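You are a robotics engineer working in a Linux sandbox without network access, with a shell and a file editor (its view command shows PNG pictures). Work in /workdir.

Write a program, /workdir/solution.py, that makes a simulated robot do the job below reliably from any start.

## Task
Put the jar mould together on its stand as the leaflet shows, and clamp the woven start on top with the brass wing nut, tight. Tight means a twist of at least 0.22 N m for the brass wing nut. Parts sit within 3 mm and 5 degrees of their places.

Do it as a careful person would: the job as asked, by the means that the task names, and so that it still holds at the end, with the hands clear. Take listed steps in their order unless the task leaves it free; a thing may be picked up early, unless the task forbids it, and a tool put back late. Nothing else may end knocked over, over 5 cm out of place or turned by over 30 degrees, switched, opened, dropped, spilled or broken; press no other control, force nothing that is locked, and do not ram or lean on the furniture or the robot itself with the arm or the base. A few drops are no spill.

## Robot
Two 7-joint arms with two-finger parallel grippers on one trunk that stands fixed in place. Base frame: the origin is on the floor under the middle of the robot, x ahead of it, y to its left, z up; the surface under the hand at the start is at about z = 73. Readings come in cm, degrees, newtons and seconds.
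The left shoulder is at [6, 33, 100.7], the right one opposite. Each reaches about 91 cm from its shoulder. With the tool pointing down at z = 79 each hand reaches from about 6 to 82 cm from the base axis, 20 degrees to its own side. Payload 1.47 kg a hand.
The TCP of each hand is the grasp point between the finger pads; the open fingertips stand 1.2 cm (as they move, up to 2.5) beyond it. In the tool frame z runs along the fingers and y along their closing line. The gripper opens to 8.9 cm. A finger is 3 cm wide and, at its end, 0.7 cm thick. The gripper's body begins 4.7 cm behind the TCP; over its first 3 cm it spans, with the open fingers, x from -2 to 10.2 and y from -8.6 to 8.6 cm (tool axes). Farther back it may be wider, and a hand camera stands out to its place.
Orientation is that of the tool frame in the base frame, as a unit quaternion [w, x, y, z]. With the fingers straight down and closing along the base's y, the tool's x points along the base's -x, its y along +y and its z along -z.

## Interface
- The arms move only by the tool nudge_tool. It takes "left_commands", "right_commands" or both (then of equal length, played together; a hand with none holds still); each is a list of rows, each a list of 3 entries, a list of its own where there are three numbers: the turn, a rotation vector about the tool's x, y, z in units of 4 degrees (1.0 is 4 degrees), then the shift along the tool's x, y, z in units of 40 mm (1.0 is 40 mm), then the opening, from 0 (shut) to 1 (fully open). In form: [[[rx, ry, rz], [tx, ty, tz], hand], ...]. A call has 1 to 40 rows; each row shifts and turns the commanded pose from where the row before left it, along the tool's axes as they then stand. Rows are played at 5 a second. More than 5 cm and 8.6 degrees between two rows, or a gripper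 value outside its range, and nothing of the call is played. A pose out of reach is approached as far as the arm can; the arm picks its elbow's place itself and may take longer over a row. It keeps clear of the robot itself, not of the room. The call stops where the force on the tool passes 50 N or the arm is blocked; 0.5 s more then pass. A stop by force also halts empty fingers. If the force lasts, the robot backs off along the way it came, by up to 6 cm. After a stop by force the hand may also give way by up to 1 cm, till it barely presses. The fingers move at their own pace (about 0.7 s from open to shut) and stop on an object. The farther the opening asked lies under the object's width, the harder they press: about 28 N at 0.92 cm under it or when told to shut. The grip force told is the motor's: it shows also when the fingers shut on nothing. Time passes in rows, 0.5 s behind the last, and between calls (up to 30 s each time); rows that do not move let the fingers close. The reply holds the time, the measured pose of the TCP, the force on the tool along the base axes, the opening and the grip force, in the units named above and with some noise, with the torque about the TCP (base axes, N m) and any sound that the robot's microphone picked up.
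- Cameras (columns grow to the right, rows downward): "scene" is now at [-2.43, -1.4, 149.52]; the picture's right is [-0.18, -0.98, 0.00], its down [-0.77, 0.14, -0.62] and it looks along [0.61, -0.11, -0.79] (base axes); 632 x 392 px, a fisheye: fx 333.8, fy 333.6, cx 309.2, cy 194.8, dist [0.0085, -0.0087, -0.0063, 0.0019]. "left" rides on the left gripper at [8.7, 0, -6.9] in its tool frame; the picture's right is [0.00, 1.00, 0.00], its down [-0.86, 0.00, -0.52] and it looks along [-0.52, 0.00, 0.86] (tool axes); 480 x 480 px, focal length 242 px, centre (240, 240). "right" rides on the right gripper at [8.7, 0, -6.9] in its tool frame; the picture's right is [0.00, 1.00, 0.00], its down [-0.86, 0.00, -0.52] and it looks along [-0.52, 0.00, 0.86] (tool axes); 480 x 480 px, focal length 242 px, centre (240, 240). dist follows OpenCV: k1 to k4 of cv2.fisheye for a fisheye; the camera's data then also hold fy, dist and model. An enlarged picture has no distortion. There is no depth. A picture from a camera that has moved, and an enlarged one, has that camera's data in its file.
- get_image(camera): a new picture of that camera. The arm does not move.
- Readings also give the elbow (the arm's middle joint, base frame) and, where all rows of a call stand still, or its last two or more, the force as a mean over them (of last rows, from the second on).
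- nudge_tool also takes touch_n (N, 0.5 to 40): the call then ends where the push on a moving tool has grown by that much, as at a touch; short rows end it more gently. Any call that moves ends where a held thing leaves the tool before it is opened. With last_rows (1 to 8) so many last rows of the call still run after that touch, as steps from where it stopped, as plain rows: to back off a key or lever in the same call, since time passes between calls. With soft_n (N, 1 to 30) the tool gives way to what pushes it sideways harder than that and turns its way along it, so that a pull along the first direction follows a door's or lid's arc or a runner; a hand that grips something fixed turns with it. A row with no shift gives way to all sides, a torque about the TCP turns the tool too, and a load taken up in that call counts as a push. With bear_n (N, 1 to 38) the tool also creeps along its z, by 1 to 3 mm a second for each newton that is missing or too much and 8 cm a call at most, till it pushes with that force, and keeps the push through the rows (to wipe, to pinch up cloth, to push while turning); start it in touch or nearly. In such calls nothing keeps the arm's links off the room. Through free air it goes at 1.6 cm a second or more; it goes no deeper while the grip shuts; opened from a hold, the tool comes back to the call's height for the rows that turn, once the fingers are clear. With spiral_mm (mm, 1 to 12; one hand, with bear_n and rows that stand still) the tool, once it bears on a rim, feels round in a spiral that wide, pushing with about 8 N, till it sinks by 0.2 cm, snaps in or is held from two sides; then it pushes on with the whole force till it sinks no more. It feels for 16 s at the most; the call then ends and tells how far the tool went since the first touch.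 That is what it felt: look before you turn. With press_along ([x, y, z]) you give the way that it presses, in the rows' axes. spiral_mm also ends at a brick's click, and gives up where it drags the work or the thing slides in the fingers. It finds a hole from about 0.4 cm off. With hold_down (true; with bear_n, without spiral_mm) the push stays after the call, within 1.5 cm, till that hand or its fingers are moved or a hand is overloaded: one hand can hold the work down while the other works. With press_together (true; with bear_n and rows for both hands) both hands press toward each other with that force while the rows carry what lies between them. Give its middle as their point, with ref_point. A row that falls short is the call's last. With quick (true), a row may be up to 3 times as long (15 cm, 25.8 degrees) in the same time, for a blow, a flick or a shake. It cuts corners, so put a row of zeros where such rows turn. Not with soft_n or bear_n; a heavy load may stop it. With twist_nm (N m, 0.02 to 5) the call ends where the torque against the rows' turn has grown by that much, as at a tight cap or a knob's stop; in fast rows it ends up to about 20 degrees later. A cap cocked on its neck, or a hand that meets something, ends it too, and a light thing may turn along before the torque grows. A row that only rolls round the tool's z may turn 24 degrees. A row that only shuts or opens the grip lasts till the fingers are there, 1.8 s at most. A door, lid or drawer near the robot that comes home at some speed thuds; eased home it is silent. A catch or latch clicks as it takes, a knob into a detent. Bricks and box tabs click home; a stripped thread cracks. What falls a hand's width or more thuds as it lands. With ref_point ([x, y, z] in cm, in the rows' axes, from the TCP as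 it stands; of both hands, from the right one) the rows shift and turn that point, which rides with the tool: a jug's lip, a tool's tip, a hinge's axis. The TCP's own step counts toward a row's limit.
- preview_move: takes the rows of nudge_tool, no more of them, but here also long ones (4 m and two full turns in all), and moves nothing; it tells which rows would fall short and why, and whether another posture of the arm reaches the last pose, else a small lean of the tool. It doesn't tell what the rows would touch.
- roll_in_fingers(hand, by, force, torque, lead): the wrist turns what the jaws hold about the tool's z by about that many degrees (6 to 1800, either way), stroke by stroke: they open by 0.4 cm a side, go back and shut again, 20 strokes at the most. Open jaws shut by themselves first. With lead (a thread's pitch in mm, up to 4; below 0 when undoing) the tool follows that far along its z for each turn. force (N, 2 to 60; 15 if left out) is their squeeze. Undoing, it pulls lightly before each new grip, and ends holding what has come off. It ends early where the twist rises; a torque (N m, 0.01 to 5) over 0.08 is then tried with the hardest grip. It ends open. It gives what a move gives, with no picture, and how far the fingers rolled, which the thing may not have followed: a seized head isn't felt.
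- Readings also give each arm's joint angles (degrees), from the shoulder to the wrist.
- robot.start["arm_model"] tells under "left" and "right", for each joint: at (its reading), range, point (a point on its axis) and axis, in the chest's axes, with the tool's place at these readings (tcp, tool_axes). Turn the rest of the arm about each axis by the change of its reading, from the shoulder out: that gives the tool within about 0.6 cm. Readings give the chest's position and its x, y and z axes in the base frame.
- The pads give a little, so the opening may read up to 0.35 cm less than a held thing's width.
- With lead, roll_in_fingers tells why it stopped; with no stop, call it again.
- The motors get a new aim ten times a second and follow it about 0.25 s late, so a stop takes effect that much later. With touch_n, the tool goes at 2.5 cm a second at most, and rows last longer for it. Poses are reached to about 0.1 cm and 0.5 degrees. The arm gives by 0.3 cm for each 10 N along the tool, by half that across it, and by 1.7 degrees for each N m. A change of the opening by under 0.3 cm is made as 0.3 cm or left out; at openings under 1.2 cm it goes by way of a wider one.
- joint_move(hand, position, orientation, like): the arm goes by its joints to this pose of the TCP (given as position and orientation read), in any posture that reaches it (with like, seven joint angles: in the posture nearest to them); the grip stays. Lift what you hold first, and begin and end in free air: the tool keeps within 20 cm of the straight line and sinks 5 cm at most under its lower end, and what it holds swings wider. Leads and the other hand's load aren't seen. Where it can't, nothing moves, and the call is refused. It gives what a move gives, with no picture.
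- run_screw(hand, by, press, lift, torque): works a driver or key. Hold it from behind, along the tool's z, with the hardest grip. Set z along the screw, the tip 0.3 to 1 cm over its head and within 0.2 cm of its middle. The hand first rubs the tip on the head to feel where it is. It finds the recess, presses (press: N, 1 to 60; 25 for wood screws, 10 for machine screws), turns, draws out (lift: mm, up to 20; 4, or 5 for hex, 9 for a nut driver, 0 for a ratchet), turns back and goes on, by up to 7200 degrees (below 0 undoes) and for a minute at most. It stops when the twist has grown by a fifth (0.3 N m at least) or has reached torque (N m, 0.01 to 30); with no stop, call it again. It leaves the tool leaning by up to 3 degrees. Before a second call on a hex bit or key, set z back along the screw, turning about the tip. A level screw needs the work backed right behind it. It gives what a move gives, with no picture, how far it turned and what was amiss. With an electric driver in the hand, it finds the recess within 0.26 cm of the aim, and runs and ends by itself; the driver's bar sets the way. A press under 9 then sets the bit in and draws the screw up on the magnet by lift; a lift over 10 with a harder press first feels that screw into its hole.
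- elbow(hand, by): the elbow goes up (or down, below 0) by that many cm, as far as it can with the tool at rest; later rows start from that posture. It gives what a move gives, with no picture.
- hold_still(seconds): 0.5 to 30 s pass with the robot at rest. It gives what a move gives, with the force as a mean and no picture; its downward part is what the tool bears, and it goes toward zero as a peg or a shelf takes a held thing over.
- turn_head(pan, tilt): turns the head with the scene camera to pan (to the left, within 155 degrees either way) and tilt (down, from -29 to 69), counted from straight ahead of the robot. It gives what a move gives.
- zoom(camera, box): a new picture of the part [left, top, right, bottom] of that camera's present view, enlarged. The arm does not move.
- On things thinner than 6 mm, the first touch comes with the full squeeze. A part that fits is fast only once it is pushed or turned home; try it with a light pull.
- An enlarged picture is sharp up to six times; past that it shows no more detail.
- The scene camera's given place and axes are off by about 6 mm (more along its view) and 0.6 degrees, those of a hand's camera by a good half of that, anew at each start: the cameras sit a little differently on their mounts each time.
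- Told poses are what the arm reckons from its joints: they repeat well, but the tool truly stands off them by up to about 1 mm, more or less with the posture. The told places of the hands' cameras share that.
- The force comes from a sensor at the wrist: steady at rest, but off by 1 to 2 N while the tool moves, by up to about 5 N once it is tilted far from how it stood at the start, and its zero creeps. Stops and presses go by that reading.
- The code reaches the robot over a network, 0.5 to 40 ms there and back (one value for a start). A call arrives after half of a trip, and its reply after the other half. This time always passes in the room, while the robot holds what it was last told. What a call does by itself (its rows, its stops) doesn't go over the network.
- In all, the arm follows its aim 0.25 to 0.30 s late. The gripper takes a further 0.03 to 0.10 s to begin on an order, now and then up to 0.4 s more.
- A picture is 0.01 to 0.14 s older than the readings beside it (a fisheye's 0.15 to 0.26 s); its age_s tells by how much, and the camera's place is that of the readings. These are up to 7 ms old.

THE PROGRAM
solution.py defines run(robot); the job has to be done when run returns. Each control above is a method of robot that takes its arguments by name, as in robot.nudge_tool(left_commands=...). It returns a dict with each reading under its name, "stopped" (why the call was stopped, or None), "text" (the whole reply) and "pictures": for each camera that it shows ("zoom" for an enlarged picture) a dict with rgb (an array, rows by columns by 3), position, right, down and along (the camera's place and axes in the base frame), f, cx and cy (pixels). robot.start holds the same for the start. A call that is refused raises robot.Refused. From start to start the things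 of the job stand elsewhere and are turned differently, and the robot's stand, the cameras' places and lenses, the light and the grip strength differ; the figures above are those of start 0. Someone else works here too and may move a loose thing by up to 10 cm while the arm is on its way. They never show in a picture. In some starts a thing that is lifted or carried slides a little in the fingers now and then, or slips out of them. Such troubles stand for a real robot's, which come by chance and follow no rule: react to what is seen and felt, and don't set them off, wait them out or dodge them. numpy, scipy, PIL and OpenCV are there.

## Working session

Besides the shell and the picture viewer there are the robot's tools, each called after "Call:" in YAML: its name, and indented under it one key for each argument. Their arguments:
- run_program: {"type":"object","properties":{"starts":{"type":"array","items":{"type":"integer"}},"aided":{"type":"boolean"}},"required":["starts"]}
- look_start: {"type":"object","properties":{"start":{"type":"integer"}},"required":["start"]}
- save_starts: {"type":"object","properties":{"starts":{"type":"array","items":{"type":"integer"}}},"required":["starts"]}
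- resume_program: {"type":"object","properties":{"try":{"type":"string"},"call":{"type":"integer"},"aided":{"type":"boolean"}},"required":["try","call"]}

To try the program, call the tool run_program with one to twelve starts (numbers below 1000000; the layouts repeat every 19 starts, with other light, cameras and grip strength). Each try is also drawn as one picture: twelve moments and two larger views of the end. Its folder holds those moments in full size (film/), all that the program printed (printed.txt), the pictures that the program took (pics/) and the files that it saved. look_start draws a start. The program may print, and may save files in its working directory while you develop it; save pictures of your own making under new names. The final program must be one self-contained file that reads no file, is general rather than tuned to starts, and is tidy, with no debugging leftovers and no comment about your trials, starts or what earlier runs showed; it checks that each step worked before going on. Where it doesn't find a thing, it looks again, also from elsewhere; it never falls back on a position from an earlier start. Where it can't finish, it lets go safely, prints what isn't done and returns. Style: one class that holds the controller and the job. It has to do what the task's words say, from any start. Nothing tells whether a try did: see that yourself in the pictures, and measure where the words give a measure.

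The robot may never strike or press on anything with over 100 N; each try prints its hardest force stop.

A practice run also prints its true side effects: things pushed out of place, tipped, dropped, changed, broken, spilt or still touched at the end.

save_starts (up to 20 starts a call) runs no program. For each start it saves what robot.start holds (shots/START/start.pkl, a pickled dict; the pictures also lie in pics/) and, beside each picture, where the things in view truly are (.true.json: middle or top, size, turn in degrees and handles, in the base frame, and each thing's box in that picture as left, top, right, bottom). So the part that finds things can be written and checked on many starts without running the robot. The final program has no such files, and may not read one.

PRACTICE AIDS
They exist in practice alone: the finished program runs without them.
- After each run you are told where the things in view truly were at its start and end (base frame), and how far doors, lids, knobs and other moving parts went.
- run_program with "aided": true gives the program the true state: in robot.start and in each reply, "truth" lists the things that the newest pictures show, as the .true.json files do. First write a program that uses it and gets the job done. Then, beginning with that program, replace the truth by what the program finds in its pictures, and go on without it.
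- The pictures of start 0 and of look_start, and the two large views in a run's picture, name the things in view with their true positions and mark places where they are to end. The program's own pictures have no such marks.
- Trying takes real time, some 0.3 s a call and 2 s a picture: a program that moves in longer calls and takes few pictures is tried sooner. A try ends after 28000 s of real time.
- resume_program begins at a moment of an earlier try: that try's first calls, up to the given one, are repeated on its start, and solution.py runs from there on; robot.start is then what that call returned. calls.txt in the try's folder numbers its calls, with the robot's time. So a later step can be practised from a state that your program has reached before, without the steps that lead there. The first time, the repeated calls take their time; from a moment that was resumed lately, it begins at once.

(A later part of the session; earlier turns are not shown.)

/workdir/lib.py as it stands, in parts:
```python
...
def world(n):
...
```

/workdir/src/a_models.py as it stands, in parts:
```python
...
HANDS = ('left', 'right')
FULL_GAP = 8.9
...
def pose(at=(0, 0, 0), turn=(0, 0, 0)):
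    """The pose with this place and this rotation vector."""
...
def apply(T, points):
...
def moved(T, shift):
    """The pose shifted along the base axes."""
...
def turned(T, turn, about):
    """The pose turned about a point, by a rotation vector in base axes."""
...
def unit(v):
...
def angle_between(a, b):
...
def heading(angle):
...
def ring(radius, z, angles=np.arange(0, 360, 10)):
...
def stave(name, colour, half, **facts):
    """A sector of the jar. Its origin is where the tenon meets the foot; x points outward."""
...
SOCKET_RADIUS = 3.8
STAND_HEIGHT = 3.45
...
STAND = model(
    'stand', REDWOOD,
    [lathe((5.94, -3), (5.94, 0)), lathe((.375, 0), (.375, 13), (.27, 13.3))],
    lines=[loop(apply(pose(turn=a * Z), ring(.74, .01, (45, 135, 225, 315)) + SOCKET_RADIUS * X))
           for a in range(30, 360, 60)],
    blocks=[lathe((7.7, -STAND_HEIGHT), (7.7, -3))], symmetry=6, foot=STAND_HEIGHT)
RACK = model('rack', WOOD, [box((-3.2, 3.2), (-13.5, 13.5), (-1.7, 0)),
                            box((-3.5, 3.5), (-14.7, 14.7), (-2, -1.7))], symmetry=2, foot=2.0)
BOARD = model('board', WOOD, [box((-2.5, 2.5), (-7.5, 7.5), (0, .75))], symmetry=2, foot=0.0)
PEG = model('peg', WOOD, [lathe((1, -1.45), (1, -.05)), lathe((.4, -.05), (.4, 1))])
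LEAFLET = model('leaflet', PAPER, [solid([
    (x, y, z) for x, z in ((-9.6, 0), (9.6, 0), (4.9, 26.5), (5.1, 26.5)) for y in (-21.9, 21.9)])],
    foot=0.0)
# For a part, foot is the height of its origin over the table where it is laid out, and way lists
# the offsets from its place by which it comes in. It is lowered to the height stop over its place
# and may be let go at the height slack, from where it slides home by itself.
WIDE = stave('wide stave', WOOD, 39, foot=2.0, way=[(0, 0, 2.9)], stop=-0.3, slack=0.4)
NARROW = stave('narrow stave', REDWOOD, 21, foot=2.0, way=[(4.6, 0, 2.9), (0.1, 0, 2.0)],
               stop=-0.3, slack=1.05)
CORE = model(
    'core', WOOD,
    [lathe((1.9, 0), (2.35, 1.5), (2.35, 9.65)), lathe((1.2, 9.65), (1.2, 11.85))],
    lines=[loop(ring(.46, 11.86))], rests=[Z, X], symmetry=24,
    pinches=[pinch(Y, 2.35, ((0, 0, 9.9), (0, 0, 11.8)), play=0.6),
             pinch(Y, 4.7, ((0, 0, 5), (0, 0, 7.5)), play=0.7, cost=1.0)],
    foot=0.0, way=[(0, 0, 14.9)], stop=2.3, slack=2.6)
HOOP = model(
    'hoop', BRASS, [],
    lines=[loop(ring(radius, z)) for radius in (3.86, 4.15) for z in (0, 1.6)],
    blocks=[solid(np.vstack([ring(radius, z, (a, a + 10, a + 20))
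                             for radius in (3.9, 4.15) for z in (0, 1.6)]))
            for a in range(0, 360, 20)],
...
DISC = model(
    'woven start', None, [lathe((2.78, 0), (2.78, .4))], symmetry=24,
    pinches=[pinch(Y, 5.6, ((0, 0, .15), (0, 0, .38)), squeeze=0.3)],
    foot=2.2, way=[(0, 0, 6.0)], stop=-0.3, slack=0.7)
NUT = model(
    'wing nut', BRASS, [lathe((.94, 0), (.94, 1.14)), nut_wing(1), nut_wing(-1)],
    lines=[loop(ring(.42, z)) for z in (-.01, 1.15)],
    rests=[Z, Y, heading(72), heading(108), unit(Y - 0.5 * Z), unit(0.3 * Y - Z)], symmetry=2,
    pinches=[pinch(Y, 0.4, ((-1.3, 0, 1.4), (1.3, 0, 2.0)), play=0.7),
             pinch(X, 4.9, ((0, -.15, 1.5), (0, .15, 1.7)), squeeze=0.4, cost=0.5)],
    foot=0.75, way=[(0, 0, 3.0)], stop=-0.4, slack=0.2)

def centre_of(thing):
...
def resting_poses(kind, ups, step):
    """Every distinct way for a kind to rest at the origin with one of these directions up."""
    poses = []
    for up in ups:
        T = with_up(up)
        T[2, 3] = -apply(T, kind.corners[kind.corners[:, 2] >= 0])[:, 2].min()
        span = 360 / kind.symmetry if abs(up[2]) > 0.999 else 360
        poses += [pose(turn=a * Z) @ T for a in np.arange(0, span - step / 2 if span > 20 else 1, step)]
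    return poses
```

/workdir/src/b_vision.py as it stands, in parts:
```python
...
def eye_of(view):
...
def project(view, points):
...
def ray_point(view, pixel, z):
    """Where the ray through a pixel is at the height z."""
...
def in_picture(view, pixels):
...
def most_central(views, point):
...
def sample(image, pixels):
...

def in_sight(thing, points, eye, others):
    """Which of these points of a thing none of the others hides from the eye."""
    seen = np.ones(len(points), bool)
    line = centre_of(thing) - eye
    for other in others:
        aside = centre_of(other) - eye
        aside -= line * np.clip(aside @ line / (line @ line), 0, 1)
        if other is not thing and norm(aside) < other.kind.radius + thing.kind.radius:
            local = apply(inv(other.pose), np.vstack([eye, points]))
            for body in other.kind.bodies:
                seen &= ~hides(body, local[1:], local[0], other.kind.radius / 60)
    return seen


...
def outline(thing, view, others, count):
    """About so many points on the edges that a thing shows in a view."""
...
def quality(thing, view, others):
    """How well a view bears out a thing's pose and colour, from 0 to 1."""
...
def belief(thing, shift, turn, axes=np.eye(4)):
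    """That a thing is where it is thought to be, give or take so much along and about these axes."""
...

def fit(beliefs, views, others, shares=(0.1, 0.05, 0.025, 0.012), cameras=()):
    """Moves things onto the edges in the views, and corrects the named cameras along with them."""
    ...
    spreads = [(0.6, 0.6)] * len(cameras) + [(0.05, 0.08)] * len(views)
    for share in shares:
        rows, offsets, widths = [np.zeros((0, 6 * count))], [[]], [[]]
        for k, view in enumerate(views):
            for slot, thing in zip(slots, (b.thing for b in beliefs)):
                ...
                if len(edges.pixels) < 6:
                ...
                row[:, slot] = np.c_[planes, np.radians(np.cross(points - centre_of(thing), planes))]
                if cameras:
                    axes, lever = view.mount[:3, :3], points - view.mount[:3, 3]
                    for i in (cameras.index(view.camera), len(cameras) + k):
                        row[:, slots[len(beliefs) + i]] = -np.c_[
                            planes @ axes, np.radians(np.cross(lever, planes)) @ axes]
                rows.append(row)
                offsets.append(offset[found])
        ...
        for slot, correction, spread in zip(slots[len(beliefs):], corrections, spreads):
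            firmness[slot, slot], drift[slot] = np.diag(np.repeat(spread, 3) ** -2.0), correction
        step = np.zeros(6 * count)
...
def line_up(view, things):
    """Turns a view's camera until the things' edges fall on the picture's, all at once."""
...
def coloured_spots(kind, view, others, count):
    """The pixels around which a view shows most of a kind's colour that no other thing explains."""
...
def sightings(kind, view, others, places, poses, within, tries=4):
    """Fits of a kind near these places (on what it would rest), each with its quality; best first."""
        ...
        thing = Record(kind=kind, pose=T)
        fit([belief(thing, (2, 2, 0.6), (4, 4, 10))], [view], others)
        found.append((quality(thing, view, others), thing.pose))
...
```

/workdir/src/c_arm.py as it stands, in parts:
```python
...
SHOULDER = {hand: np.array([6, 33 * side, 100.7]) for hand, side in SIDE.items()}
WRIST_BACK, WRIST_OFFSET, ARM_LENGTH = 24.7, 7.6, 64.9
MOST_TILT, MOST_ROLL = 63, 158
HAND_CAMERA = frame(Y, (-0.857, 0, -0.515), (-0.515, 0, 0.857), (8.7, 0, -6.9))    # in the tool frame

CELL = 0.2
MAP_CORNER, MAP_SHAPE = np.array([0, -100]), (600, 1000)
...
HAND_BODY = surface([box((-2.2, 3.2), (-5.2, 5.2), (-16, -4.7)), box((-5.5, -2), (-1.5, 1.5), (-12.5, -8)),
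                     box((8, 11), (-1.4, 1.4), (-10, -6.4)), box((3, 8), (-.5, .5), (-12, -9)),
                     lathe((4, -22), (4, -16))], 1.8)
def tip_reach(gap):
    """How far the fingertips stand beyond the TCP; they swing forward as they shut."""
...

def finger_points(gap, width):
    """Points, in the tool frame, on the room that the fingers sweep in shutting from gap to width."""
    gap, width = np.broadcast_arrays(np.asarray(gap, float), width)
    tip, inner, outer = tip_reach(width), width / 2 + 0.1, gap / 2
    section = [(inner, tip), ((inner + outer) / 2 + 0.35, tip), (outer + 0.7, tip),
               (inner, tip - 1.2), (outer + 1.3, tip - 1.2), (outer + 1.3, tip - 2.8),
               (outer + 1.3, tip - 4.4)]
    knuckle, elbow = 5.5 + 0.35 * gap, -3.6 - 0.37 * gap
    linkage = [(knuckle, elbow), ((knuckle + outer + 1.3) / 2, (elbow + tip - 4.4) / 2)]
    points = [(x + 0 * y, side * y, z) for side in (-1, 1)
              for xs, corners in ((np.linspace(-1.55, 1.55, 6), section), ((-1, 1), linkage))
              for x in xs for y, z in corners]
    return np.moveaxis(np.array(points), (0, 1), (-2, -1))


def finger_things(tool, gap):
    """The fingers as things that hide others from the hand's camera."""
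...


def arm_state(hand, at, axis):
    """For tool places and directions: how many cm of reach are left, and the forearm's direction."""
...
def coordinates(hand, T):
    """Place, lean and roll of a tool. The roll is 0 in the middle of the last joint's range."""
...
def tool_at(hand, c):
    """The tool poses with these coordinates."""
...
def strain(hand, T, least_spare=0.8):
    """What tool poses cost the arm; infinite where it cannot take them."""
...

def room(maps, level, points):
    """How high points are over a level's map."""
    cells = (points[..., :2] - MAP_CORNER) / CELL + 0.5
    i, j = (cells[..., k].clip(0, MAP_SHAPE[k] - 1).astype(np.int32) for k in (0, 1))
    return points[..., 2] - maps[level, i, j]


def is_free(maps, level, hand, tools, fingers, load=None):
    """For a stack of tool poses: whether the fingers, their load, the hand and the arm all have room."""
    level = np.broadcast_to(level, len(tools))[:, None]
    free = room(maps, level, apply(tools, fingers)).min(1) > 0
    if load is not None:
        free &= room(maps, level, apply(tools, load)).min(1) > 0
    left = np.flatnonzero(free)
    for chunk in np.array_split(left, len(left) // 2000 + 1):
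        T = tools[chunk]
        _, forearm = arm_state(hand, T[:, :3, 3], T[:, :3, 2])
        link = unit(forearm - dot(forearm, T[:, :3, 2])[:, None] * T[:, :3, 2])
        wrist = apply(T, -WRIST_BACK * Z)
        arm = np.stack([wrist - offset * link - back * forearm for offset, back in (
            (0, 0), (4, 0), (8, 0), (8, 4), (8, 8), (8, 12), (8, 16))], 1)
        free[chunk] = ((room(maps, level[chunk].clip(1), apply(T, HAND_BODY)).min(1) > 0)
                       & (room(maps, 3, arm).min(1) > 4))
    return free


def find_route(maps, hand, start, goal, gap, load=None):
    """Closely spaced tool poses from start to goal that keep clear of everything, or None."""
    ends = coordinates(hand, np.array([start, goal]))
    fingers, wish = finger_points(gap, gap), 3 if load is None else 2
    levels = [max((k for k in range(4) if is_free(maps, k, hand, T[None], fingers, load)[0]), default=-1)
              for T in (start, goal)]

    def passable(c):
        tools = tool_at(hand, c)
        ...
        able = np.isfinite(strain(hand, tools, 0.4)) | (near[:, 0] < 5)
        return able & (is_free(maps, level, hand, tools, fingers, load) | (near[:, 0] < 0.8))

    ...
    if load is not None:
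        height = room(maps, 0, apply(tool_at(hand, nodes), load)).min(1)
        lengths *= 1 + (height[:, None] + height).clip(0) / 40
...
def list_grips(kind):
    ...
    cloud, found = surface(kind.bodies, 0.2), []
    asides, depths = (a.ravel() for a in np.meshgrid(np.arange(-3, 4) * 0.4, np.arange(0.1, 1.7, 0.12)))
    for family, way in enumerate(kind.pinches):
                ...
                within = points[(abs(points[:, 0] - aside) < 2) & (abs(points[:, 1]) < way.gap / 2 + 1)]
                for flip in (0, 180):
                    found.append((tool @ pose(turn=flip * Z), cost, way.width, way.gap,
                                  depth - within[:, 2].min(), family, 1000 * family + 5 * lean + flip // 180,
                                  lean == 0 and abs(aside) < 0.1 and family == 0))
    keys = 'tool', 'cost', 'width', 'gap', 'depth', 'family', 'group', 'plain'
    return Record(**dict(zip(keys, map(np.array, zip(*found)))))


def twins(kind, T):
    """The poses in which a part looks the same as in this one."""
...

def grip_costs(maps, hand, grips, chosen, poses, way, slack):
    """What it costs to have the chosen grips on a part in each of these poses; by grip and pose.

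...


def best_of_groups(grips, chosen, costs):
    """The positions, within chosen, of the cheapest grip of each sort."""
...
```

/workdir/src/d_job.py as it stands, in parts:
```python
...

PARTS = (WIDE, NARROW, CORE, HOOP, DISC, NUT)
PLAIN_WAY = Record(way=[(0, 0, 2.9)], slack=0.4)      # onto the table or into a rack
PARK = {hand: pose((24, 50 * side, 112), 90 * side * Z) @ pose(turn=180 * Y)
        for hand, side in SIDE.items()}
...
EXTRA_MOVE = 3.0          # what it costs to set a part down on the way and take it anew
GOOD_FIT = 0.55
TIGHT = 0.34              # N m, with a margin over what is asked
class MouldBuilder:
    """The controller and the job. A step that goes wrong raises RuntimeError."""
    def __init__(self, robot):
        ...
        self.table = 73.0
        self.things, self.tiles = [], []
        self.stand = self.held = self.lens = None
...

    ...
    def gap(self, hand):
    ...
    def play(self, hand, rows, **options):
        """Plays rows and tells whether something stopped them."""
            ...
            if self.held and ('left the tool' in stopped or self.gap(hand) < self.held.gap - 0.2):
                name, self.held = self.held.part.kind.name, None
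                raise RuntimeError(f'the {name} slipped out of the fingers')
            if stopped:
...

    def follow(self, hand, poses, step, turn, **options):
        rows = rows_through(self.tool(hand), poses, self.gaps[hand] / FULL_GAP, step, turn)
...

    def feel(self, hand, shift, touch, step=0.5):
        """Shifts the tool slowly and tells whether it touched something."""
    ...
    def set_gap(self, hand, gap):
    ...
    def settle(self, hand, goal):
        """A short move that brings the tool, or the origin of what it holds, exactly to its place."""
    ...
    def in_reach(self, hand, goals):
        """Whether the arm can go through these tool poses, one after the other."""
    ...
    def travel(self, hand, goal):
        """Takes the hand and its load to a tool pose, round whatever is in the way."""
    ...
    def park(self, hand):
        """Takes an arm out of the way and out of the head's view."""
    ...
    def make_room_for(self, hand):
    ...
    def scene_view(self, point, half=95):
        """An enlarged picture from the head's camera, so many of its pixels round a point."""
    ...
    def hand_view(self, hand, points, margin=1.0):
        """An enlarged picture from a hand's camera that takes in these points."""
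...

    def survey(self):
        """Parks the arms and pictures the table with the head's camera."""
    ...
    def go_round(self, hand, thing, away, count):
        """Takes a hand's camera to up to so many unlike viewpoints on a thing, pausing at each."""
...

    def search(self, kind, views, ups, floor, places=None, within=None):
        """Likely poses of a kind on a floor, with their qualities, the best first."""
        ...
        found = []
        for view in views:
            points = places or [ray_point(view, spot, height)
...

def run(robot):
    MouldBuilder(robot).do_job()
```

```bash
cd /workdir; python3 - <<'EOF'
p='/workdir/src/b_vision.py'; s=open(p).read()
a=s.index("def fit("); b=s.index("    for share in shares:")
s=s[:a]+'''def fit(beliefs, views, others, shares=(0.1, 0.05, 0.025, 0.012), wobble=0.001, cameras=()):
    """Moves things onto the edges in the views, looking less far for an edge in each round.

    Each view's own camera may shift and turn by about wobble, and the named cameras' errors are
    worked out as well.
    """
    corrections = [view.nudge for view in views]
    corrections += [next(v.error for v in views if v.camera == camera) for camera in cameras]
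    spreads = [wobble] * len(views) + [0.6] * len(cameras)
    count = len(beliefs) + len(corrections)
    slots = [slice(6 * i, 6 * i + 6) for i in range(count)]
'''+s[b:]
a=s.index("                if cameras:\n"); b=s.index("                rows.append(row)")
s=s[:a]+'''                axes, lever = view.mount[:3, :3], points - view.mount[:3, 3]
                for other, correction in zip(slots[len(beliefs):], corrections):
                    if correction is view.nudge or correction is view.error:
                        row[:, other] = -np.c_[planes @ axes, np.radians(np.cross(lever, planes)) @ axes]
'''+s[b:]
s=s.replace("for k, view in enumerate(views):","for view in views:")
s=s.replace("np.diag(np.repeat(spread, 3) ** -2.0), correction","np.eye(6) / spread ** 2, correction")
s+='''

def landing(view, pixel, maps, height):
    """Where the ray through a pixel first comes within a height of whatever stands there."""
    ray = np.linspace(ray_point(view, pixel, maps.min() + 22), ray_point(view, pixel, maps.min()), 200)
    return ray[np.argmax(room(maps, 0, ray) < height)]


def crossing(views, points):
    """The point nearest to the lines from each view's eye through its point."""
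    eyes = np.array([eye_of(view)[:3, 3] for view in views])
    across = np.array([np.eye(3) - np.outer(ray, ray) for ray in unit(points - eyes)])
    return np.linalg.solve(across.sum(0) + 1e-3 * np.eye(3),
                           np.einsum('nij,nj', across, points) + 1e-3 * np.mean(points, 0))
'''
s=s.replace("""        fit([belief(thing, (2, 2, 0.6), (4, 4, 10))], [view], others)""","""        fit([belief(thing, (2, 2, 0.6), (4, 4, 10))], [view], others)""")
open(p,'w').write(s)

p='/workdir/src/a_models.py'; s=open(p).read()
s=s.replace("""# the offsets from its place by which it comes in. It is lowered to the height stop over its place
# and may be let go at the height slack, from where it slides home by itself.""","""# the offsets from its place by which it comes in. Where the fingers have no room to take it all
# the way, it may be let go as high as slack, from where it slides home by itself.""")
s=s.replace(", stop=-0.3, slack",", slack").replace(",\n               stop=-0.3, slack",",\n               slack").replace(", stop=2.3, slack",", slack").replace(", stop=-0.4, slack",", slack")
s=s.replace("span = 360 / kind.symmetry if abs(up[2]) > 0.999 else 360","span = 360 / kind.symmetry if abs(up[2]) > 0.999 else 360")
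open(p,'w').write(s)

p='/workdir/src/c_arm.py'; s=open(p).read()
a=s.index("def grip_costs("); b=s.index("def best_of_groups(")
s=s[:a]+'''def grip_costs(maps, hand, grips, chosen, poses, manner):
    """What it costs to have the chosen grips on a part in each of these poses; by grip and pose.

    The hand must be able to come and go along its axis, and to take the part along its way.
    """
    costs = strain(hand, poses @ grips.tool[chosen, None])
    rows, columns = np.nonzero(np.isfinite(costs))
    tools = poses[columns] @ grips.tool[chosen[rows]]
    back = -tools[:, :3, 2] * (grips.depth[chosen[rows], None] + STAND_OFF)
    fingers = finger_points(grips.gap[chosen[rows]], grips.width[chosen[rows]])
    slack = manner.slack * Z
    shifts = [slack + 0 * back, slack + back / 2, slack + back]
    shifts += [offset_from(poses[columns], offset) for offset in manner.way]
    for shift in shifts:
        left = np.flatnonzero(np.isfinite(costs[rows, columns]))
        T = moved(tools[left], shift[left])
        cost = np.where(is_free(maps, 0, hand, T, fingers[left]), strain(hand, T), np.inf)
        costs[rows[left], columns[left]] = np.maximum(costs[rows[left], columns[left]], cost)
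    left = np.flatnonzero(np.isfinite(costs[rows, columns]))
    for level in (0, 1):
        tight = room(maps, level, apply(tools[left], fingers[left])).min(1) < 0
        costs[rows[left], columns[left]] += 0.4 * tight
    return costs


def offset_from(T, offset):
    """A step of a part's way in base axes: so far along the part's x, and so high."""
    return offset[0] * T[..., :3, 0] + offset[1] * Z


'''+s[b:]
s=s.replace("MOST_TILT, MOST_ROLL = 63, 158\n","MOST_TILT, MOST_ROLL = 63, 158\nSTAND_OFF = 1.5           # how far from a part the fingertips come to rest\n")
s=s.replace("""                                  lean == 0 and abs(aside) < 0.1 and family == 0))
    keys = 'tool', 'cost', 'width', 'gap', 'depth', 'family', 'group', 'plain'""","""                                  lean == 0 and abs(aside) < 0.1 and family == 0))
    keys = 'tool', 'cost', 'width', 'gap', 'depth', 'squeeze', 'group', 'plain'""").replace("depth - within[:, 2].min(), family, 1000","depth - within[:, 2].min(), way.squeeze, 1000")
open(p,'w').write(s)
p='/workdir/src/a_models.py'; s=open(p).read()
s=s.replace("way=[(0, 0, ","way=[(0, ").replace("way=[(4.6, 0, 2.9), (0.1, 0, 2.0)]","way=[(4.6, 2.9), (0.1, 2.0)]")
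open(p,'w').write(s)

p='/workdir/src/d_job.py'; s=open(p).read()
s=s.replace("PLAIN_WAY = Record(way=[(0, 0, 2.9)], slack=0.4)      # onto the table or into a rack","PLAIN = Record(way=[(0, 2.9)], slack=0.0)      # the way to or from the table or a rack")
s=s.replace("PARTS = (WIDE, NARROW, CORE, HOOP, DISC, NUT)","PARTS = (WIDE, NARROW, CORE, HOOP, DISC, NUT)\nON_ROD, ON_THREAD, THREAD_END = 12.95, 12.15, 13.3")
s=s.replace("self.things, self.tiles = [], []","self.things, self.tiles, self.holes, self.seats = [], [], [], []")
s=s.replace("name, self.held = self.held.part.kind.name, None\n                raise RuntimeError(f'the {name} slipped out of the fingers')","self.lose_hold()")
s=s.replace("""    def follow(self""","""    def lose_hold(self):
        part, self.held = self.held.part, None
        self.things = self.others(part)
        raise RuntimeError(f'the {part.kind.name} slipped out of the fingers')

    def follow(self""")
s=s.replace("""    def survey(self):""","""    def look_at(self, hand, thing, margin=1.0):
        return self.hand_view(hand, apply(thing.pose, thing.kind.cloud), margin)

    def refit(self, thing, views, shift, turn, axes=np.eye(4)):
        \"\"\"Corrects a thing's pose by about so much and tells how well the views bear it out.\"\"\"
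        fit([belief(thing, shift, turn, axes)], views, self.things)
        return np.mean([quality(thing, view, self.things) for view in views])

    def survey(self):""")
a=s.index("    def search(self"); b=s.index("def run(robot)")
s=s[:a]+'''    def search(self, kind, views, poses, floor=None, places=None, within=None):
        """Likely poses of a kind, on a floor or on whatever is there, by quality; the best first."""
        height = np.mean([apply(T, kind.centre)[2] for T in poses])
        maps, found = self.maps(), []
        for view in views:
            points = places or [
                ray_point(view, spot, floor + height) if floor else landing(view, spot, maps, height)
                for spot in coloured_spots(kind, view, self.things, 5)]
            here = [np.append(point[:2], floor or max(point[2] - height, self.table))
                    for point in points if most_central(views, point) is view]
            found += sightings(kind, view, self.things, here, poses, within or 0.5 * kind.radius + 2.5)
        return sorted(found, key=lambda f: -f[0])

    def add(self, kind, T):
        self.things.append(Record(kind=kind, pose=T))
        return self.things[-1]

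    def all_of(self, *kinds):
        return [thing for thing in self.things if any(thing.kind is kind for kind in kinds)]

    def find_laid_out(self, kind, places=None, within=None, views=None):
        """Finds a thing that stands as the kit is laid out; None if there is none."""
        found = self.search(kind, views or self.tiles, resting_poses(kind, [Z], 15),
                            self.table + kind.foot, places, within)
        return self.add(kind, found[0][1]) if found and found[0][0] > 0.45 else None

    def find_kit(self):
        """Finds the stand, the racks with their staves and what else is in plain view."""
        self.things, self.stand = [], None
        stand = self.find_laid_out(STAND)
        racks = []
        for kind in (NARROW, WIDE):
            staves = [centre_of(stave) for _ in range(3) if (stave := self.find_laid_out(kind))]
            racks.append(staves and self.find_laid_out(RACK, [np.mean(staves, 0)], 17 - 5 * len(staves)))
        if not (stand and all(racks)):
            raise RuntimeError('the stand and its racks are not in view')
        leftward = centre_of(racks[1]) - centre_of(racks[0])
        stand.pose = max(twins(STAND, stand.pose), key=lambda T: T[:3, 1] @ leftward)
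        behind = apply(stand.pose, (25, 0, 10))
        self.find_laid_out(LEAFLET, [behind], 20, [self.scene_view(behind, 190)])
        self.stand = stand
        self.find_laid_out(CORE)
        self.find_laid_out(HOOP)
        if disc := self.find_laid_out(DISC):
            self.find_laid_out(BOARD, [centre_of(disc)], 6)

    def calibrate(self):
        """Corrects all cameras and all poses together, from several looks at the same things."""
        views = list(self.tiles)
        known = self.others(*self.all_of(LEAFLET))
        for hand in HANDS:
            self.set_gap(hand, FULL_GAP)
            for _ in self.go_round(hand, self.stand, 33, 4):
                wide, close = (self.look_at(hand, self.stand, margin) for margin in (99, 1))
                line_up(wide, known)
                fixed = [belief(thing, 0.001, 0.001) for thing in known]
                fit(fixed, [wide], self.things, (0.2, 0.1, 0.05), wobble=2)
                close.nudge += wide.nudge
                views += [wide, close]
        fit([belief(thing, (3, 3, 3), (0.2, 0.2, 5)) for thing in known], views, self.things,
            (0.1, 0.07, 0.05, 0.025, 0.012, 0.012), wobble=0.06, cameras={v.camera for v in views})
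        if min(quality(self.stand, view, self.things) for view in views[-1:len(self.tiles):-2]) < 0.4:
            raise RuntimeError('the looks at the stand do not agree')
        self.table = self.stand.pose[2, 3] - STAND_HEIGHT
        self.holes = [stave.pose[:3, 3] for stave in self.all_of(WIDE, NARROW)]
        for disc in self.all_of(DISC):
            self.add(PEG, pose(disc.pose[:3, 3]))
        return views

    def inspect(self, part):
        """Looks at a part from two sides and works out how it lies; tells whether it is there."""
        kind, centre = part.kind, centre_of(part)
        hand = min(HANDS, key=lambda hand: norm(SHOULDER[hand] - centre))
        self.set_gap(hand, FULL_GAP)
        views = [self.hand_view(hand, centre[None], kind.radius + 3)
                 for _ in self.go_round(hand, part, 2 * kind.radius + 18, 2)]
        guess, self.things = part.pose, self.others(part)
        poses = resting_poses(kind, kind.rests, 15)
        found = [self.search(kind, [view], poses, places=[centre])[:5] for view in views]
        guesses = [guess]
        if len(found) == 2 and all(found):
            centres = [[apply(T, kind.centre) for _, T in some] for some in found]
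            meeting = crossing(views, np.array([some[0] for some in centres]))
            for view, some, points in zip(views, found, centres):
                for (_, T), point in zip(some, points):
                    ray = unit(point - eye_of(view)[:3, 3])
                    guesses += [T, moved(T, ray * ((meeting - point) @ ray))]
        self.things.append(part)
        best = 0, guess
        for part.pose in guesses if views else ():
            self.refit(part, views, 1, 10)
            best = max(best, (self.refit(part, views, 1, 10), part.pose), key=lambda b: b[0])
        part.pose = best[1]
        return best[0] > GOOD_FIT

    def outlooks(self):
        """Sets of views that between them cover the table: the head's first, then the hands'."""
        yield self.tiles
        yield [self.scene_view((x, y, self.table)) for x, y in (
            (30, -40), (30, 10), (55, 60), (55, -80))]
        for x, y in ((0, 0), (15, 22), (15, -22), (-14, 22), (-14, -22), (5, 45), (5, -45)):
            spot = Record(kind=DISC, pose=moved(self.stand.pose, (x, y, -2)))
            hand = min(HANDS, key=lambda hand: norm(SHOULDER[hand] - centre_of(spot)))
            self.set_gap(hand, FULL_GAP)
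            for _ in self.go_round(hand, spot, 32, 2):
                yield [self.look_at(hand, spot, 99)]

    def locate(self, kind):
        """Finds a part that may lie anywhere and any way up."""
        poses = resting_poses(kind, kind.rests, 15)
        for views in self.outlooks():
            tried = []
            for goodness, T in self.search(kind, views, poses):
                centre = apply(T, kind.centre)
                if goodness > 0.3 and len(tried) < 2 and all(norm(centre - c) > 4 for c in tried):
                    tried.append(centre)
                    part = self.add(kind, T)
                    if self.inspect(part):
                        return part
                    self.things = self.others(part)
        raise RuntimeError(f'the {kind.name} is nowhere to be seen')

    def find_missing(self):
        for kind in PARTS:
            for _ in range(sum(seat.kind is kind for seat in self.seats) - len(self.all_of(kind))):
                self.locate(kind)

    def take_stock(self):
        """Forgets the parts that the head's camera does not see where they were."""
        self.survey()
        for part in self.all_of(*PARTS):
            view = most_central(self.tiles, centre_of(part))
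            if outline(part, view, self.things, 100).share > 0.35:
                trial = Record(kind=part.kind, pose=part.pose)
                others = self.others(part)
                fit([belief(trial, 0.1, 1)], [view], others, (0.025, 0.012))
                if quality(trial, view, others) < 0.45 and not self.inspect(part):
                    self.things = others

    # ------------------------------------------------------------ planning

    def lay_out_seats(self):
        """The parts' places on the stand, in the leaflet's order."""
        places = [(kind, pose(SOCKET_RADIUS * heading(angle), angle * Z))
                  for kind, angles in ((WIDE, (270, 30, 150)), (NARROW, (90, 330, 210)))
                  for angle in angles]
        places += [(kind, pose(z * Z)) for kind, z in (
            (CORE, 0), (HOOP, 10), (DISC, 11.75), (NUT, ON_ROD))]
        self.seats = [Record(kind=kind, pose=self.stand.pose @ T) for kind, T in places]

    def sits(self, part, seat):
        if part.kind is NUT:
            return self.tight
        axes = (2, 0) if part.kind.symmetry == 1 else (2,)
        return (norm((part.pose - seat.pose)[:3, 3]) < 0.28
                and all(angle_between(part.pose[:3, i], seat.pose[:3, i]) < 4.5 for i in axes))

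    def open_seats(self):
        return [seat for seat in self.seats
                if not any(self.sits(part, seat) for part in self.all_of(seat.kind))]

    def rests(self, part, maps):
        """Poses in which a part can be set down on the way, by place and twin."""
        kind = part.kind
        spots = self.stand.pose[:3, 3] + np.mgrid[-21:16:3, -45:46:3, :1].reshape(3, -1).T
        spots[:, 2] = self.table
        rounds = spots[:, None] + np.vstack([ring(r * (kind.radius + 3), 0) for r in (0.2, 0.6, 1)])
        bare = np.any([shows_table(view, rounds) for view in self.tiles], axis=0)
        spots = spots[(bare & (room(maps, 1, rounds) > -1)).all(1)]
        if len(spots):
            wishes = apply(self.stand.pose, [(-14, -15, 0), (-14, 0, 0), (-14, 15, 0)])
            spots = spots[np.unique(norm(spots - wishes[:, None], axis=2).argmin(1))]
        if kind.symmetry > 1:
            poses = [pose(spot, a * Z) for spot in spots for a in range(0, 360 // kind.symmetry, 30)]
        else:
            free = [hole for hole in self.holes if (room(maps, 0, hole + ring(4.5, 0.5)) > 0).all()]
            poses = [pose(hole, a * Z) for hole in free for a in range(0, 360, 30)]
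            poses += [moved(T, spot - apply(T, kind.centre) * (1, 1, 0))
                      for spot in spots for T in resting_poses(kind, [X], 30)]
        return np.array([twins(kind, T) for T in poses]).reshape(-1, kind.symmetry, 4, 4)

    def moves(self, part, seat):
        """The moves that take a part to its seat or to a rest on the way there, the best first."""
        kind, grips, maps = part.kind, self.grips[part.kind.name], self.maps(part)
        every = np.arange(len(grips.cost))
        starts, goals = twins(kind, part.pose), twins(kind, seat.pose)
        if kind is NUT:
            goals = twins(DISC, seat.pose)
        own, picks, puts, found = {}, {}, {}, []
        for hand in HANDS:
            own[hand] = grips.cost + [self.failures[kind.name, hand, group] for group in grips.group]
            picks[hand] = grip_costs(maps, hand, grips, every, starts, PLAIN)
            puts[hand] = grip_costs(maps, hand, grips, every, goals, kind)
            if kind is NUT:
                roll = coordinates(hand, goals @ grips.tool[:, None])[..., 5]
                puts[hand][~grips.plain[:, None] | (roll > -100)] = np.inf
            costs = own[hand] + picks[hand].min(1) + puts[hand].min(1)
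            found += [(costs[i], hand, i, goals[puts[hand][i].argmin()], kind)
                      for i in best_of_groups(grips, every, costs)]
        rests = self.rests(part, maps)
        if len(rests) and min((f[0] for f in found), default=np.inf) > EXTRA_MOVE + 1:
            chosen, stays, onward = {}, {}, np.full(len(rests), np.inf)
            for hand in HANDS:
                chosen[hand] = np.unique(np.concatenate([
                    best_of_groups(grips, every, own[hand] + extra)
                    for extra in (0, picks[hand].min(1), puts[hand].min(1))]))
                stays[hand] = grip_costs(maps, hand, grips, chosen[hand], rests.reshape(-1, 4, 4),
                                         PLAIN).reshape(len(chosen[hand]), len(rests), -1)
            for hand in HANDS * 2:
                stay = stays[hand].min(2)
                ends = np.minimum(puts[hand][chosen[hand]].min(1), (stay + onward).min(1))
                ways = (own[hand][chosen[hand]] + ends)[:, None] + stay
                onward = np.minimum(onward, EXTRA_MOVE + ways.min(0))
            for hand in HANDS:
                for i, stay in zip(chosen[hand], stays[hand] + onward[:, None]):
                    cost = own[hand][i] + picks[hand][i].min() + stay.min()
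                    found.append((cost, hand, i, rests.reshape(-1, 4, 4)[stay.argmin()], PLAIN))
        return [Record(cost=cost, hand=hand, start=starts[picks[hand][i].argmin()], goal=goal,
                       manner=manner, grip=Record(**{key: row[i] for key, row in vars(grips).items()}))
                for cost, hand, i, goal, manner in sorted(found, key=lambda f: f[0]) if cost < np.inf]

    # ------------------------------------------------------------ handling

    def pick(self, hand, part, grip):
        """Takes a part and lifts it clear."""
        back = pose(-(grip.depth + STAND_OFF) * Z)
        self.set_gap(hand, grip.gap)
        self.travel(hand, part.pose @ grip.tool @ back)
        before = part.pose
        if self.refit(part, [self.look_at(hand, part)], (0.5, 0.5, 0.06), (0.5, 0.5, 4)) < GOOD_FIT:
            self.things = self.others(part)
            raise RuntimeError(f'the {part.kind.name} is not where it was')
        grasp = part.pose @ grip.tool
        self.settle(hand, grasp @ back)
        if self.feel(hand, (grasp - self.tool(hand))[:3, 3], 4):
            if norm((grasp - self.tool(hand))[:3, 3]) > 0.4:
                raise RuntimeError(f'the fingers met something on their way to the {part.kind.name}')
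            self.feel(hand, 0.2 * Z, 10)
        self.set_gap(hand, grip.width - grip.squeeze)
        if abs(self.gap(hand) - grip.width + 0.15) > 0.4 or self.state[hand + '_grip_force'] < 8:
            raise RuntimeError(f'the fingers did not get the {part.kind.name}')
        at = inv(self.tool(hand)) @ part.pose
        at[1, 3] = inv(grip.tool)[1, 3]
        self.held = Record(hand=hand, part=part, at=at, grip=grip, gap=self.gap(hand))
        maps, cloud = self.maps(part), apply(part.pose, part.kind.cloud)
        rise = max(2.5, 0.8 - room(maps, 0, cloud).min())
        if self.feel(hand, rise * Z, 12):
            raise RuntimeError(f'the {part.kind.name} does not come free')
        self.check_hold()

    def check_hold(self):
        """Looks how the part sits in the fingers now; tells how far it has slid."""
        held = self.held
        view, before = self.look_at(held.hand, held.part), held.part.pose
        if self.refit(held.part, [view], (0.4, 0.03, 0.4), (1, 5, 1), self.tool(held.hand)) < 0.4:
            raise RuntimeError(f'the {held.part.kind.name} is not as it was in the fingers')
        held.at = inv(self.tool(held.hand)) @ held.part.pose
        return norm(apply(held.part.pose - before, held.part.kind.cloud), axis=1).max()

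    def stand_offset(self, hand):
        """How far off the stand looks from where the hand is now."""
        seen, others = Record(kind=STAND, pose=self.stand.pose), self.others(self.stand)
        view = self.hand_view(hand, apply(seen.pose, STAND.cloud), 0)
        fit([belief(seen, (0.1, 0.1, 0.02), 0.01)], [view], others, (0.025, 0.012, 0.006))
        return (seen.pose - self.stand.pose)[:3, 3]

    def put(self, goal, manner):
        """Carries the part to a pose and lowers it by touch, feeling round if it stops too high."""
        hand, part, held = self.held.hand, self.held.part, self.held
        stations = [moved(goal, offset_from(goal, offset)) for offset in manner.way]
        self.travel(hand, stations[0] @ inv(held.at))
        self.check_hold()
        aim = np.zeros(3) if manner is PLAIN else self.stand_offset(hand)
        for station in stations[:-1]:
            self.settle(hand, moved(station, aim) @ inv(held.at))
        maps = self.maps(part)
        for aside in (0 * Z, *ring(0.17, 0, range(0, 360, 60))):
            self.settle(hand, moved(stations[-1], aim + aside) @ inv(held.at))
            heights = np.arange(0, manner.slack, 0.1)
            tools = np.array([moved(goal, z * Z) @ inv(held.at) for z in heights]).reshape(-1, 4, 4)
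            blocked = ~is_free(maps, 0, hand, tools, finger_points(held.grip.gap, held.grip.width))
            lowest = max(heights[blocked] + 0.1, default=-0.4)
            self.feel(hand, (goal[2, 3] + lowest - part.pose[2, 3]) * Z, 3.5, 0.3)
            if part.pose[2, 3] - goal[2, 3] < max(manner.slack + 0.1, 0.4 * (manner is PLAIN)):
                return
            self.feel(hand, (stations[-1] - part.pose)[2, 3] * Z, 12)
            self.check_hold()
        raise RuntimeError(f'the {part.kind.name} does not go into its place')

    def release(self):
        """Opens the fingers and draws them back."""
        held, self.held = self.held, None
        self.set_gap(held.hand, held.grip.gap)
        self.feel(held.hand, -(held.grip.depth + STAND_OFF) * self.tool(held.hand)[:3, 2], 8)

    def bring(self, part, seat):
        """Takes a part to its seat, or one move nearer to it."""
        for move in self.moves(part, seat)[:25]:
            grip, hand = move.grip, move.hand
            gate = moved(move.goal, offset_from(move.goal, move.manner.way[0]))
            if self.in_reach(hand, np.array([move.start, gate, move.goal]) @ grip.tool):
                break
        else:
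            raise RuntimeError(f'no hand can take the {part.kind.name} where it belongs')
        self.failures[part.kind.name, hand, grip.group] += 1
        self.make_room_for(hand)
        part.pose = move.start
        self.pick(hand, part, grip)
        self.put(move.goal, move.manner)
        if move.manner is NUT:
            self.screw_down()
        else:
            self.release()
            part.pose = move.goal
            spread = (0.3, 2) if move.manner is PLAIN else ((0.05, 0.05, 0.4), 0.7)
            if self.refit(part, [self.look_at(hand, part)], *spread) < 0.4:
                raise RuntimeError(f'the {part.kind.name} is not where it was put')
        self.failures[part.kind.name, hand, grip.group] -= 1

    # ------------------------------------------------------------ the wing nut

    def turn_nut(self, hand, angle, step, **options):
        """Turns the tool clockwise, as seen from above, about the held nut's axis."""
        tool, axis = self.tool(hand), self.axis
        count = int(abs(angle) / step) + 1
        poses = [turned(tool, -angle * k / count * Z, axis) for k in range(1, count + 1)]
        return self.follow(hand, poses, 3, 24, **options)

    def twist(self, hand):
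        self.play(hand, [[[0, 0, 0], [0, 0, 0], self.gaps[hand] / FULL_GAP]] * 3)
        return self.state[hand + '_wrist_torque'][2]

    def screw_down(self):
        """Runs the nut down in half turns and tightens it by the wrist's torque reading."""
        held, hand, nut = self.held, self.held.hand, self.held.part
        self.axis = nut.pose[:3, 3].copy()
        zero = self.twist(hand)
        angle = 125 - coordinates(hand, self.tool(hand))[5]
        for _ in range(24):
            if self.turn_nut(hand, angle, 10, bear_n=3, twist_nm=0.1):
                break
            self.held, angle = None, 180
            self.set_gap(hand, 5.9)
            self.turn_nut(hand, -180, 20)
            zero = self.twist(hand)
            self.set_gap(hand, 0)
            if abs(self.gap(hand) - held.gap) > 0.15:
                raise RuntimeError('the fingers did not get the wing nut again')
            nut.pose = turned(nut.pose, 180 * Z, self.axis)
            self.held = held
        for _ in range(25):
            if self.twist(hand) - zero > TIGHT:
                self.tight = True
                break
            self.turn_nut(hand, 2.9, 1.5)
        self.release()

    # ------------------------------------------------------------ the whole

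    def assemble(self):
        for _ in range(30):
            self.find_missing()
            seats = self.open_seats()
            if not seats:
                return
            seat = seats[0]
            loose = [part for part in self.all_of(seat.kind)
                     if not any(self.sits(part, s) for s in self.seats if s.kind is seat.kind)]
            self.bring(min(loose, key=lambda part: norm(centre_of(part) - centre_of(seat))
                           + 50 * (part.pose[2, 2] > 0.9)), seat)
        raise RuntimeError('the parts do not stay in their places')

    def back_off(self):
        """Sets down what is held and raises the hands."""
        if self.held:
            self.feel(self.held.hand, -30 * Z, 3)
            self.release()
        for hand in HANDS:
            tool = self.tool(hand)
            if tool[2, 3] < self.table + 22:
                self.set_gap(hand, max(self.gaps[hand], self.gap(hand) + 1))
                self.feel(hand, -3 * tool[:3, 2], 8)
                self.feel(hand, (self.table + 22 - self.tool(hand)[2, 3]) * Z, 8)

    def do_job(self):
        for attempt in range(12):
            try:
                if attempt:
                    self.back_off()
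                if self.seats:
                    self.take_stock()
                else:
                    self.survey()
                    self.find_kit()
                    self.calibrate()
                    self.lay_out_seats()
                self.assemble()
                for hand in HANDS:
                    self.park(hand)
                print('The mould is together and the wing nut is tight.')
                return
            except RuntimeError as trouble:
                print(f'Trouble: {trouble}.')
        print('Not done:', ', '.join(seat.kind.name for seat in self.open_seats()) or 'everything')


'''+s[b:]
open(p,'w').write(s)
p='/workdir/src/b_vision.py'; s=open(p).read()
s=s.replace('''def in_sight(''','''def shows_table(view, points):
    """At which points a view shows the bare table."""
    pixels = project(view, points)
    return in_picture(view, pixels) & (abs(sample(view.tint, pixels)).max(-1) < 0.12)


def in_sight(''')
open(p,'w').write(s)
EOF
cat > t6.py <<'EOF'
from lib import *
class R: start={'left_finger_gap':8.9,'right_finger_gap':8.9}
B=MouldBuilder(R)
def setup(n):
    B.things=world(n); B.stand=B.things[0]; B.lay_out_seats(); B.holes=[s.pose[:3,3] for s in B.all_of(WIDE,NARROW)]; B.tiles=[None]
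    S=B.stand.pose[:3,3]
    B.add(LEAFLET,pose((S[0]+26,S[1],73)))
    globals()['shows_table']=lambda v,p:(p[...,0]>S[0]-25)&(abs(p[...,1]-S[1])<50)
def desc(m,part):
    g=m.grip; a=m.start@g.tool; b=m.goal@g.tool
    return f"{part.kind.name[:3]}:{m.hand[0]}{g.group}{'*' if m.manner is PLAIN else ''}={m.cost:.1f}"
if __name__=='__main__':
  for n in map(int,sys.argv[1:]) if sys.argv[1:] else range(19):
    setup(n); out=[]; t=time.time(); tr=0
    for seat in B.seats:
        for k in range(4):
            loose=[p for p in B.all_of(seat.kind) if not any(B.sits(p,s) for s in B.seats if s.kind is seat.kind)]
            part=min(loose,key=lambda p:norm(centre_of(p)-centre_of(seat)))
            ms=B.moves(part,seat)
            if not ms: out.append(part.kind.name+' NONE'); part.pose=seat.pose; break
            m=ms[0]; out.append(desc(m,part)); t1=time.time()
            g=m.grip; part.pose=m.start; back=pose(-(g.depth+STAND_OFF)*Z)
            if find_route(B.maps(),m.hand,PARK[m.hand],m.start@g.tool@back,g.gap) is None: out[-1]+='!in'
            gate=moved(m.goal,offset_from(m.goal,m.manner.way[0]))
            if find_route(B.maps(part),m.hand,moved(m.start@g.tool,2.5*Z),gate@g.tool,g.width,apply(inv(g.tool),part.kind.cloud)) is None: out[-1]+='!carry'
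            tr+=time.time()-t1; part.pose=m.goal
            if m.manner is not PLAIN: break
    print(n,round(time.time()-t),round(tr),' '.join(out))
EOF
python3 t6.py
```

```text
Traceback (most recent call last):
  File "/workdir/t6.py", line 19, in <module>
    ms=B.moves(part,seat)
  File "<string>", line 1284, in moves
  File "<string>", line 1252, in rests
  File "<string>", line 351, in shows_table
  File "<string>", line 306, in project
  File "<string>", line 301, in eye_of
AttributeError: 'NoneType' object has no attribute 'error'
```

```bash
cd /workdir; sed -i "s/globals()\['shows_table'\]=/sys.modules['lib'].shows_table=/" t6.py; time python3 t6.py
```

```text
Still running in the background as job /tmp/bash_jobs.1000/e161e4514e51 (pid 4085).
```

```bash
kill -- -$(cat /tmp/bash_jobs.1000/e161e4514e51/pid); cat /tmp/bash_jobs.1000/e161e4514e51/stdout; cd /workdir; export OMP_NUM_THREADS=1 OPENBLAS_NUM_THREADS=1; timeout 300 python3 -m cProfile -s tottime t6.py 0 | head -24 | cut -c1-250
```

```text
0 58 10 wid:l0=0.7 wid:l1=0.5 wid:l0=0.5 nar:r-49=1.4 nar:r-50=1.4 nar:r-50=1.4 cor:r0=0.8 hoo:l0=0.8 wov:r0=0.5 win:r0=0.0
         3502038 function calls (3487400 primitive calls) in 61.816 seconds

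   Ordered by: internal time

   ncalls  tottime  percall  cumtime  percall filename:lineno(function)
    14531   20.849    0.001   24.995    0.002 <string>:723(room)
    16622   16.398    0.001   16.459    0.001 <string>:39(apply)
       40    3.368    0.084   47.733    1.193 <string>:841(grip_costs)
    75673    2.808    0.000    2.857    0.000 _methods.py:98(_clip)
   179812    2.546    0.000    2.546    0.000 {method 'reduce' of 'numpy.ufunc' objects}
    59337    1.474    0.000    1.474    0.000 {method 'astype' of 'numpy.ndarray' objects}
      120    1.241    0.010    1.241    0.010 {dilate}
       20    1.157    0.058    8.287    0.414 <string>:749(find_route)
    13667    1.004    0.000    2.228    0.000 <string>:652(arm_state)
        6    0.767    0.128    1.922    0.320 <string>:809(list_grips)
    42053    0.763    0.000    0.763    0.000 {built-in method numpy.array}
     3409    0.753    0.000   40.467    0.012 <string>:730(is_free)
    60170    0.738    0.000    1.645    0.000 _linalg.py:2623(norm)
       30    0.525    0.017    2.187    0.073 <string>:703(height_maps)
       60    0.402    0.007    1.008    0.017 <string>:626(finger_points)
    33986    0.360    0.000    1.225    0.000 <string>:62(unit)
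    33952    0.313    0.000    0.836    0.000 <string>:66(dot)
     3289    0.269    0.000    3.110    0.001 <string>:690(strain)
```

```bash
cd /workdir; python3 - <<'EOF'
p='/workdir/src/c_arm.py'; s=open(p).read()
a=s.index("def room("); b=s.index("def find_route(")
s=s[:a]+'''def room(maps, level, points):
    """How high points are over a level's map."""
    cells = ((points[..., :2] - MAP_CORNER) / CELL + 0.5).clip(0, np.subtract(MAP_SHAPE, 1)).astype(int)
    return points[..., 2] - maps[level, cells[..., 0], cells[..., 1]]


def least_room(maps, level, poses, points):
    """For each of a stack of poses, the least room under a set of points that rides with it."""
    to_cells = np.diag([1 / CELL, 1 / CELL, 1, 1])[:3] @ pose((*(CELL / 2 - MAP_CORNER), 0))
    rows = np.swapaxes(to_cells @ poses, 0, 1).astype(np.float32)
    i, j, z = rows @ np.c_[points, np.ones(len(points))].T.astype(np.float32)
    cells = i.clip(0, MAP_SHAPE[0] - 1).astype(np.int32) + np.int32(MAP_SHAPE[0] * level)[..., None]
    cells = cells * MAP_SHAPE[1] + j.clip(0, MAP_SHAPE[1] - 1).astype(np.int32)
    return (z - maps.take(cells)).min(1)


def is_free(maps, level, hand, tools, points):
    """For a stack of tool poses: whether these points of fingers and load, the hand and the arm have room."""
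    level = np.broadcast_to(level, len(tools))
    free = least_room(maps, level, tools, points) > 0
    left = np.flatnonzero(free)
    for chunk in np.array_split(left, len(left) // 300 + 1):
        T = tools[chunk]
        _, forearm = arm_state(hand, T[:, :3, 3], T[:, :3, 2])
        link = unit(forearm - dot(forearm, T[:, :3, 2])[:, None] * T[:, :3, 2])
        wrist = apply(T, -WRIST_BACK * Z)
        arm = np.stack([wrist - offset * link - back * forearm for offset, back in (
            (0, 0), (4, 0), (8, 0), (8, 4), (8, 8), (8, 12), (8, 16))], 1)
        free[chunk] = ((least_room(maps, level[chunk].clip(1), T, HAND_BODY) > 0)
                       & (room(maps, 3, arm).min(1) > 4))
    return free


'''+s[b:]
s=s.replace("""    fingers, wish = finger_points(gap, gap), 3 if load is None else 2
""","""    points, wish = finger_points(gap, gap), 3
    if load is not None:
        points, wish = np.vstack([points, load]), 2
""").replace("T[None], fingers, load)","T[None], points)").replace("tools, fingers, load) |","tools, points) |")
s=s.replace("height = room(maps, 0, apply(tool_at(hand, nodes), load)).min(1)","height = least_room(maps, 0, tool_at(hand, nodes), load)")
a=s.index("    costs = strain(hand, poses @ grips"); b=s.index("def offset_from(")
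s=s[:a]+'''    costs = strain(hand, poses @ grips.tool[chosen, None])
    for width, gap in np.unique(np.c_[grips.width, grips.gap], axis=0):
        fingers = finger_points(gap, width)
        rows, columns = np.nonzero(np.isfinite(costs) & (grips.width[chosen, None] == width))
        tools = poses[columns] @ grips.tool[chosen[rows]]
        back = -tools[:, :3, 2] * (grips.depth[chosen[rows], None] + STAND_OFF)
        shifts = [manner.slack * Z + share * back for share in (0, 0.5, 1)]
        shifts += [offset_from(poses[columns], offset) for offset in manner.way]
        cost = costs[rows, columns]
        for shift in shifts:
            left = np.flatnonzero(np.isfinite(cost))
            T = moved(tools[left], shift[left])
            cost[left] = np.where(is_free(maps, 0, hand, T, fingers),
                                  np.maximum(cost[left], strain(hand, T)), np.inf)
        for level in (0, 1):
            cost += 0.4 * (least_room(maps, level, tools, fingers) < 0)
        costs[rows, columns] = cost
    return costs


'''+s[b:]
s=s.replace("np.meshgrid(np.arange(-3, 4) * 0.4, np.arange(0.1, 1.7, 0.12))","np.meshgrid(np.arange(-2, 3) * 0.55, np.arange(0.1, 1.7, 0.13))")
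s=s.replace("for flip in (0, 180):","for flip in (0, 180) if kind.symmetry == 1 or middle[1] else (0,):")
# simpler finger_points: one gap at a time
a=s.index("def finger_points("); b=s.index("def finger_things(")
s=s[:a]+'''def finger_points(gap, width):
    """Points, in the tool frame, on the room that the fingers sweep in shutting from gap to width."""
    tip, inner, outer = tip_reach(width), width / 2 + 0.1, gap / 2
    section = [(inner, tip), ((inner + outer) / 2 + 0.35, tip), (outer + 0.7, tip),
               (inner, tip - 1.2), (outer + 1.3, tip - 1.2), (outer + 1.3, tip - 2.8),
               (outer + 1.3, tip - 4.4)]
    knuckle, elbow = 5.5 + 0.35 * gap, -3.6 - 0.37 * gap
    linkage = [(knuckle, elbow), ((knuckle + outer + 1.3) / 2, (elbow + tip - 4.4) / 2)]
    return np.array([(x, side * y, z) for side in (-1, 1)
                     for xs, corners in ((np.linspace(-1.55, 1.55, 6), section), ((-1, 1), linkage))
                     for x in xs for y, z in corners])


'''+s[b:]
open(p,'w').write(s)
EOF
export OMP_NUM_THREADS=1 OPENBLAS_NUM_THREADS=1; timeout 300 python3 -m cProfile -s tottime t6.py 0 | head -14 | cut -c1-250
```

```text
0 18 9 wid:l0=0.7!carry wid:l1=0.5 wid:l0=0.5 nar:r-49=1.5 nar:r-50=1.5 nar:r-50=1.5 cor:r0=0.8 hoo:l0=0.8 wov:r0=0.5 win:r0=0.1
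         3823568 function calls (3808929 primitive calls) in 20.646 seconds

   Ordered by: internal time

   ncalls  tottime  percall  cumtime  percall filename:lineno(function)
     9518    2.242    0.000    5.771    0.001 <string>:727(least_room)
   173444    1.608    0.000    1.608    0.000 {method 'reduce' of 'numpy.ufunc' objects}
      120    1.365    0.011    1.365    0.011 {dilate}
       20    1.199    0.060    7.833    0.392 <string>:754(find_route)
    77570    0.986    0.000    1.042    0.000 _methods.py:98(_clip)
     9518    0.911    0.000    0.911    0.000 {method 'take' of 'numpy.ndarray' objects}
    16033    0.744    0.000    1.789    0.000 <string>:650(arm_state)
    68318    0.718    0.000    1.406    0.000 _linalg.py:2623(norm)
```

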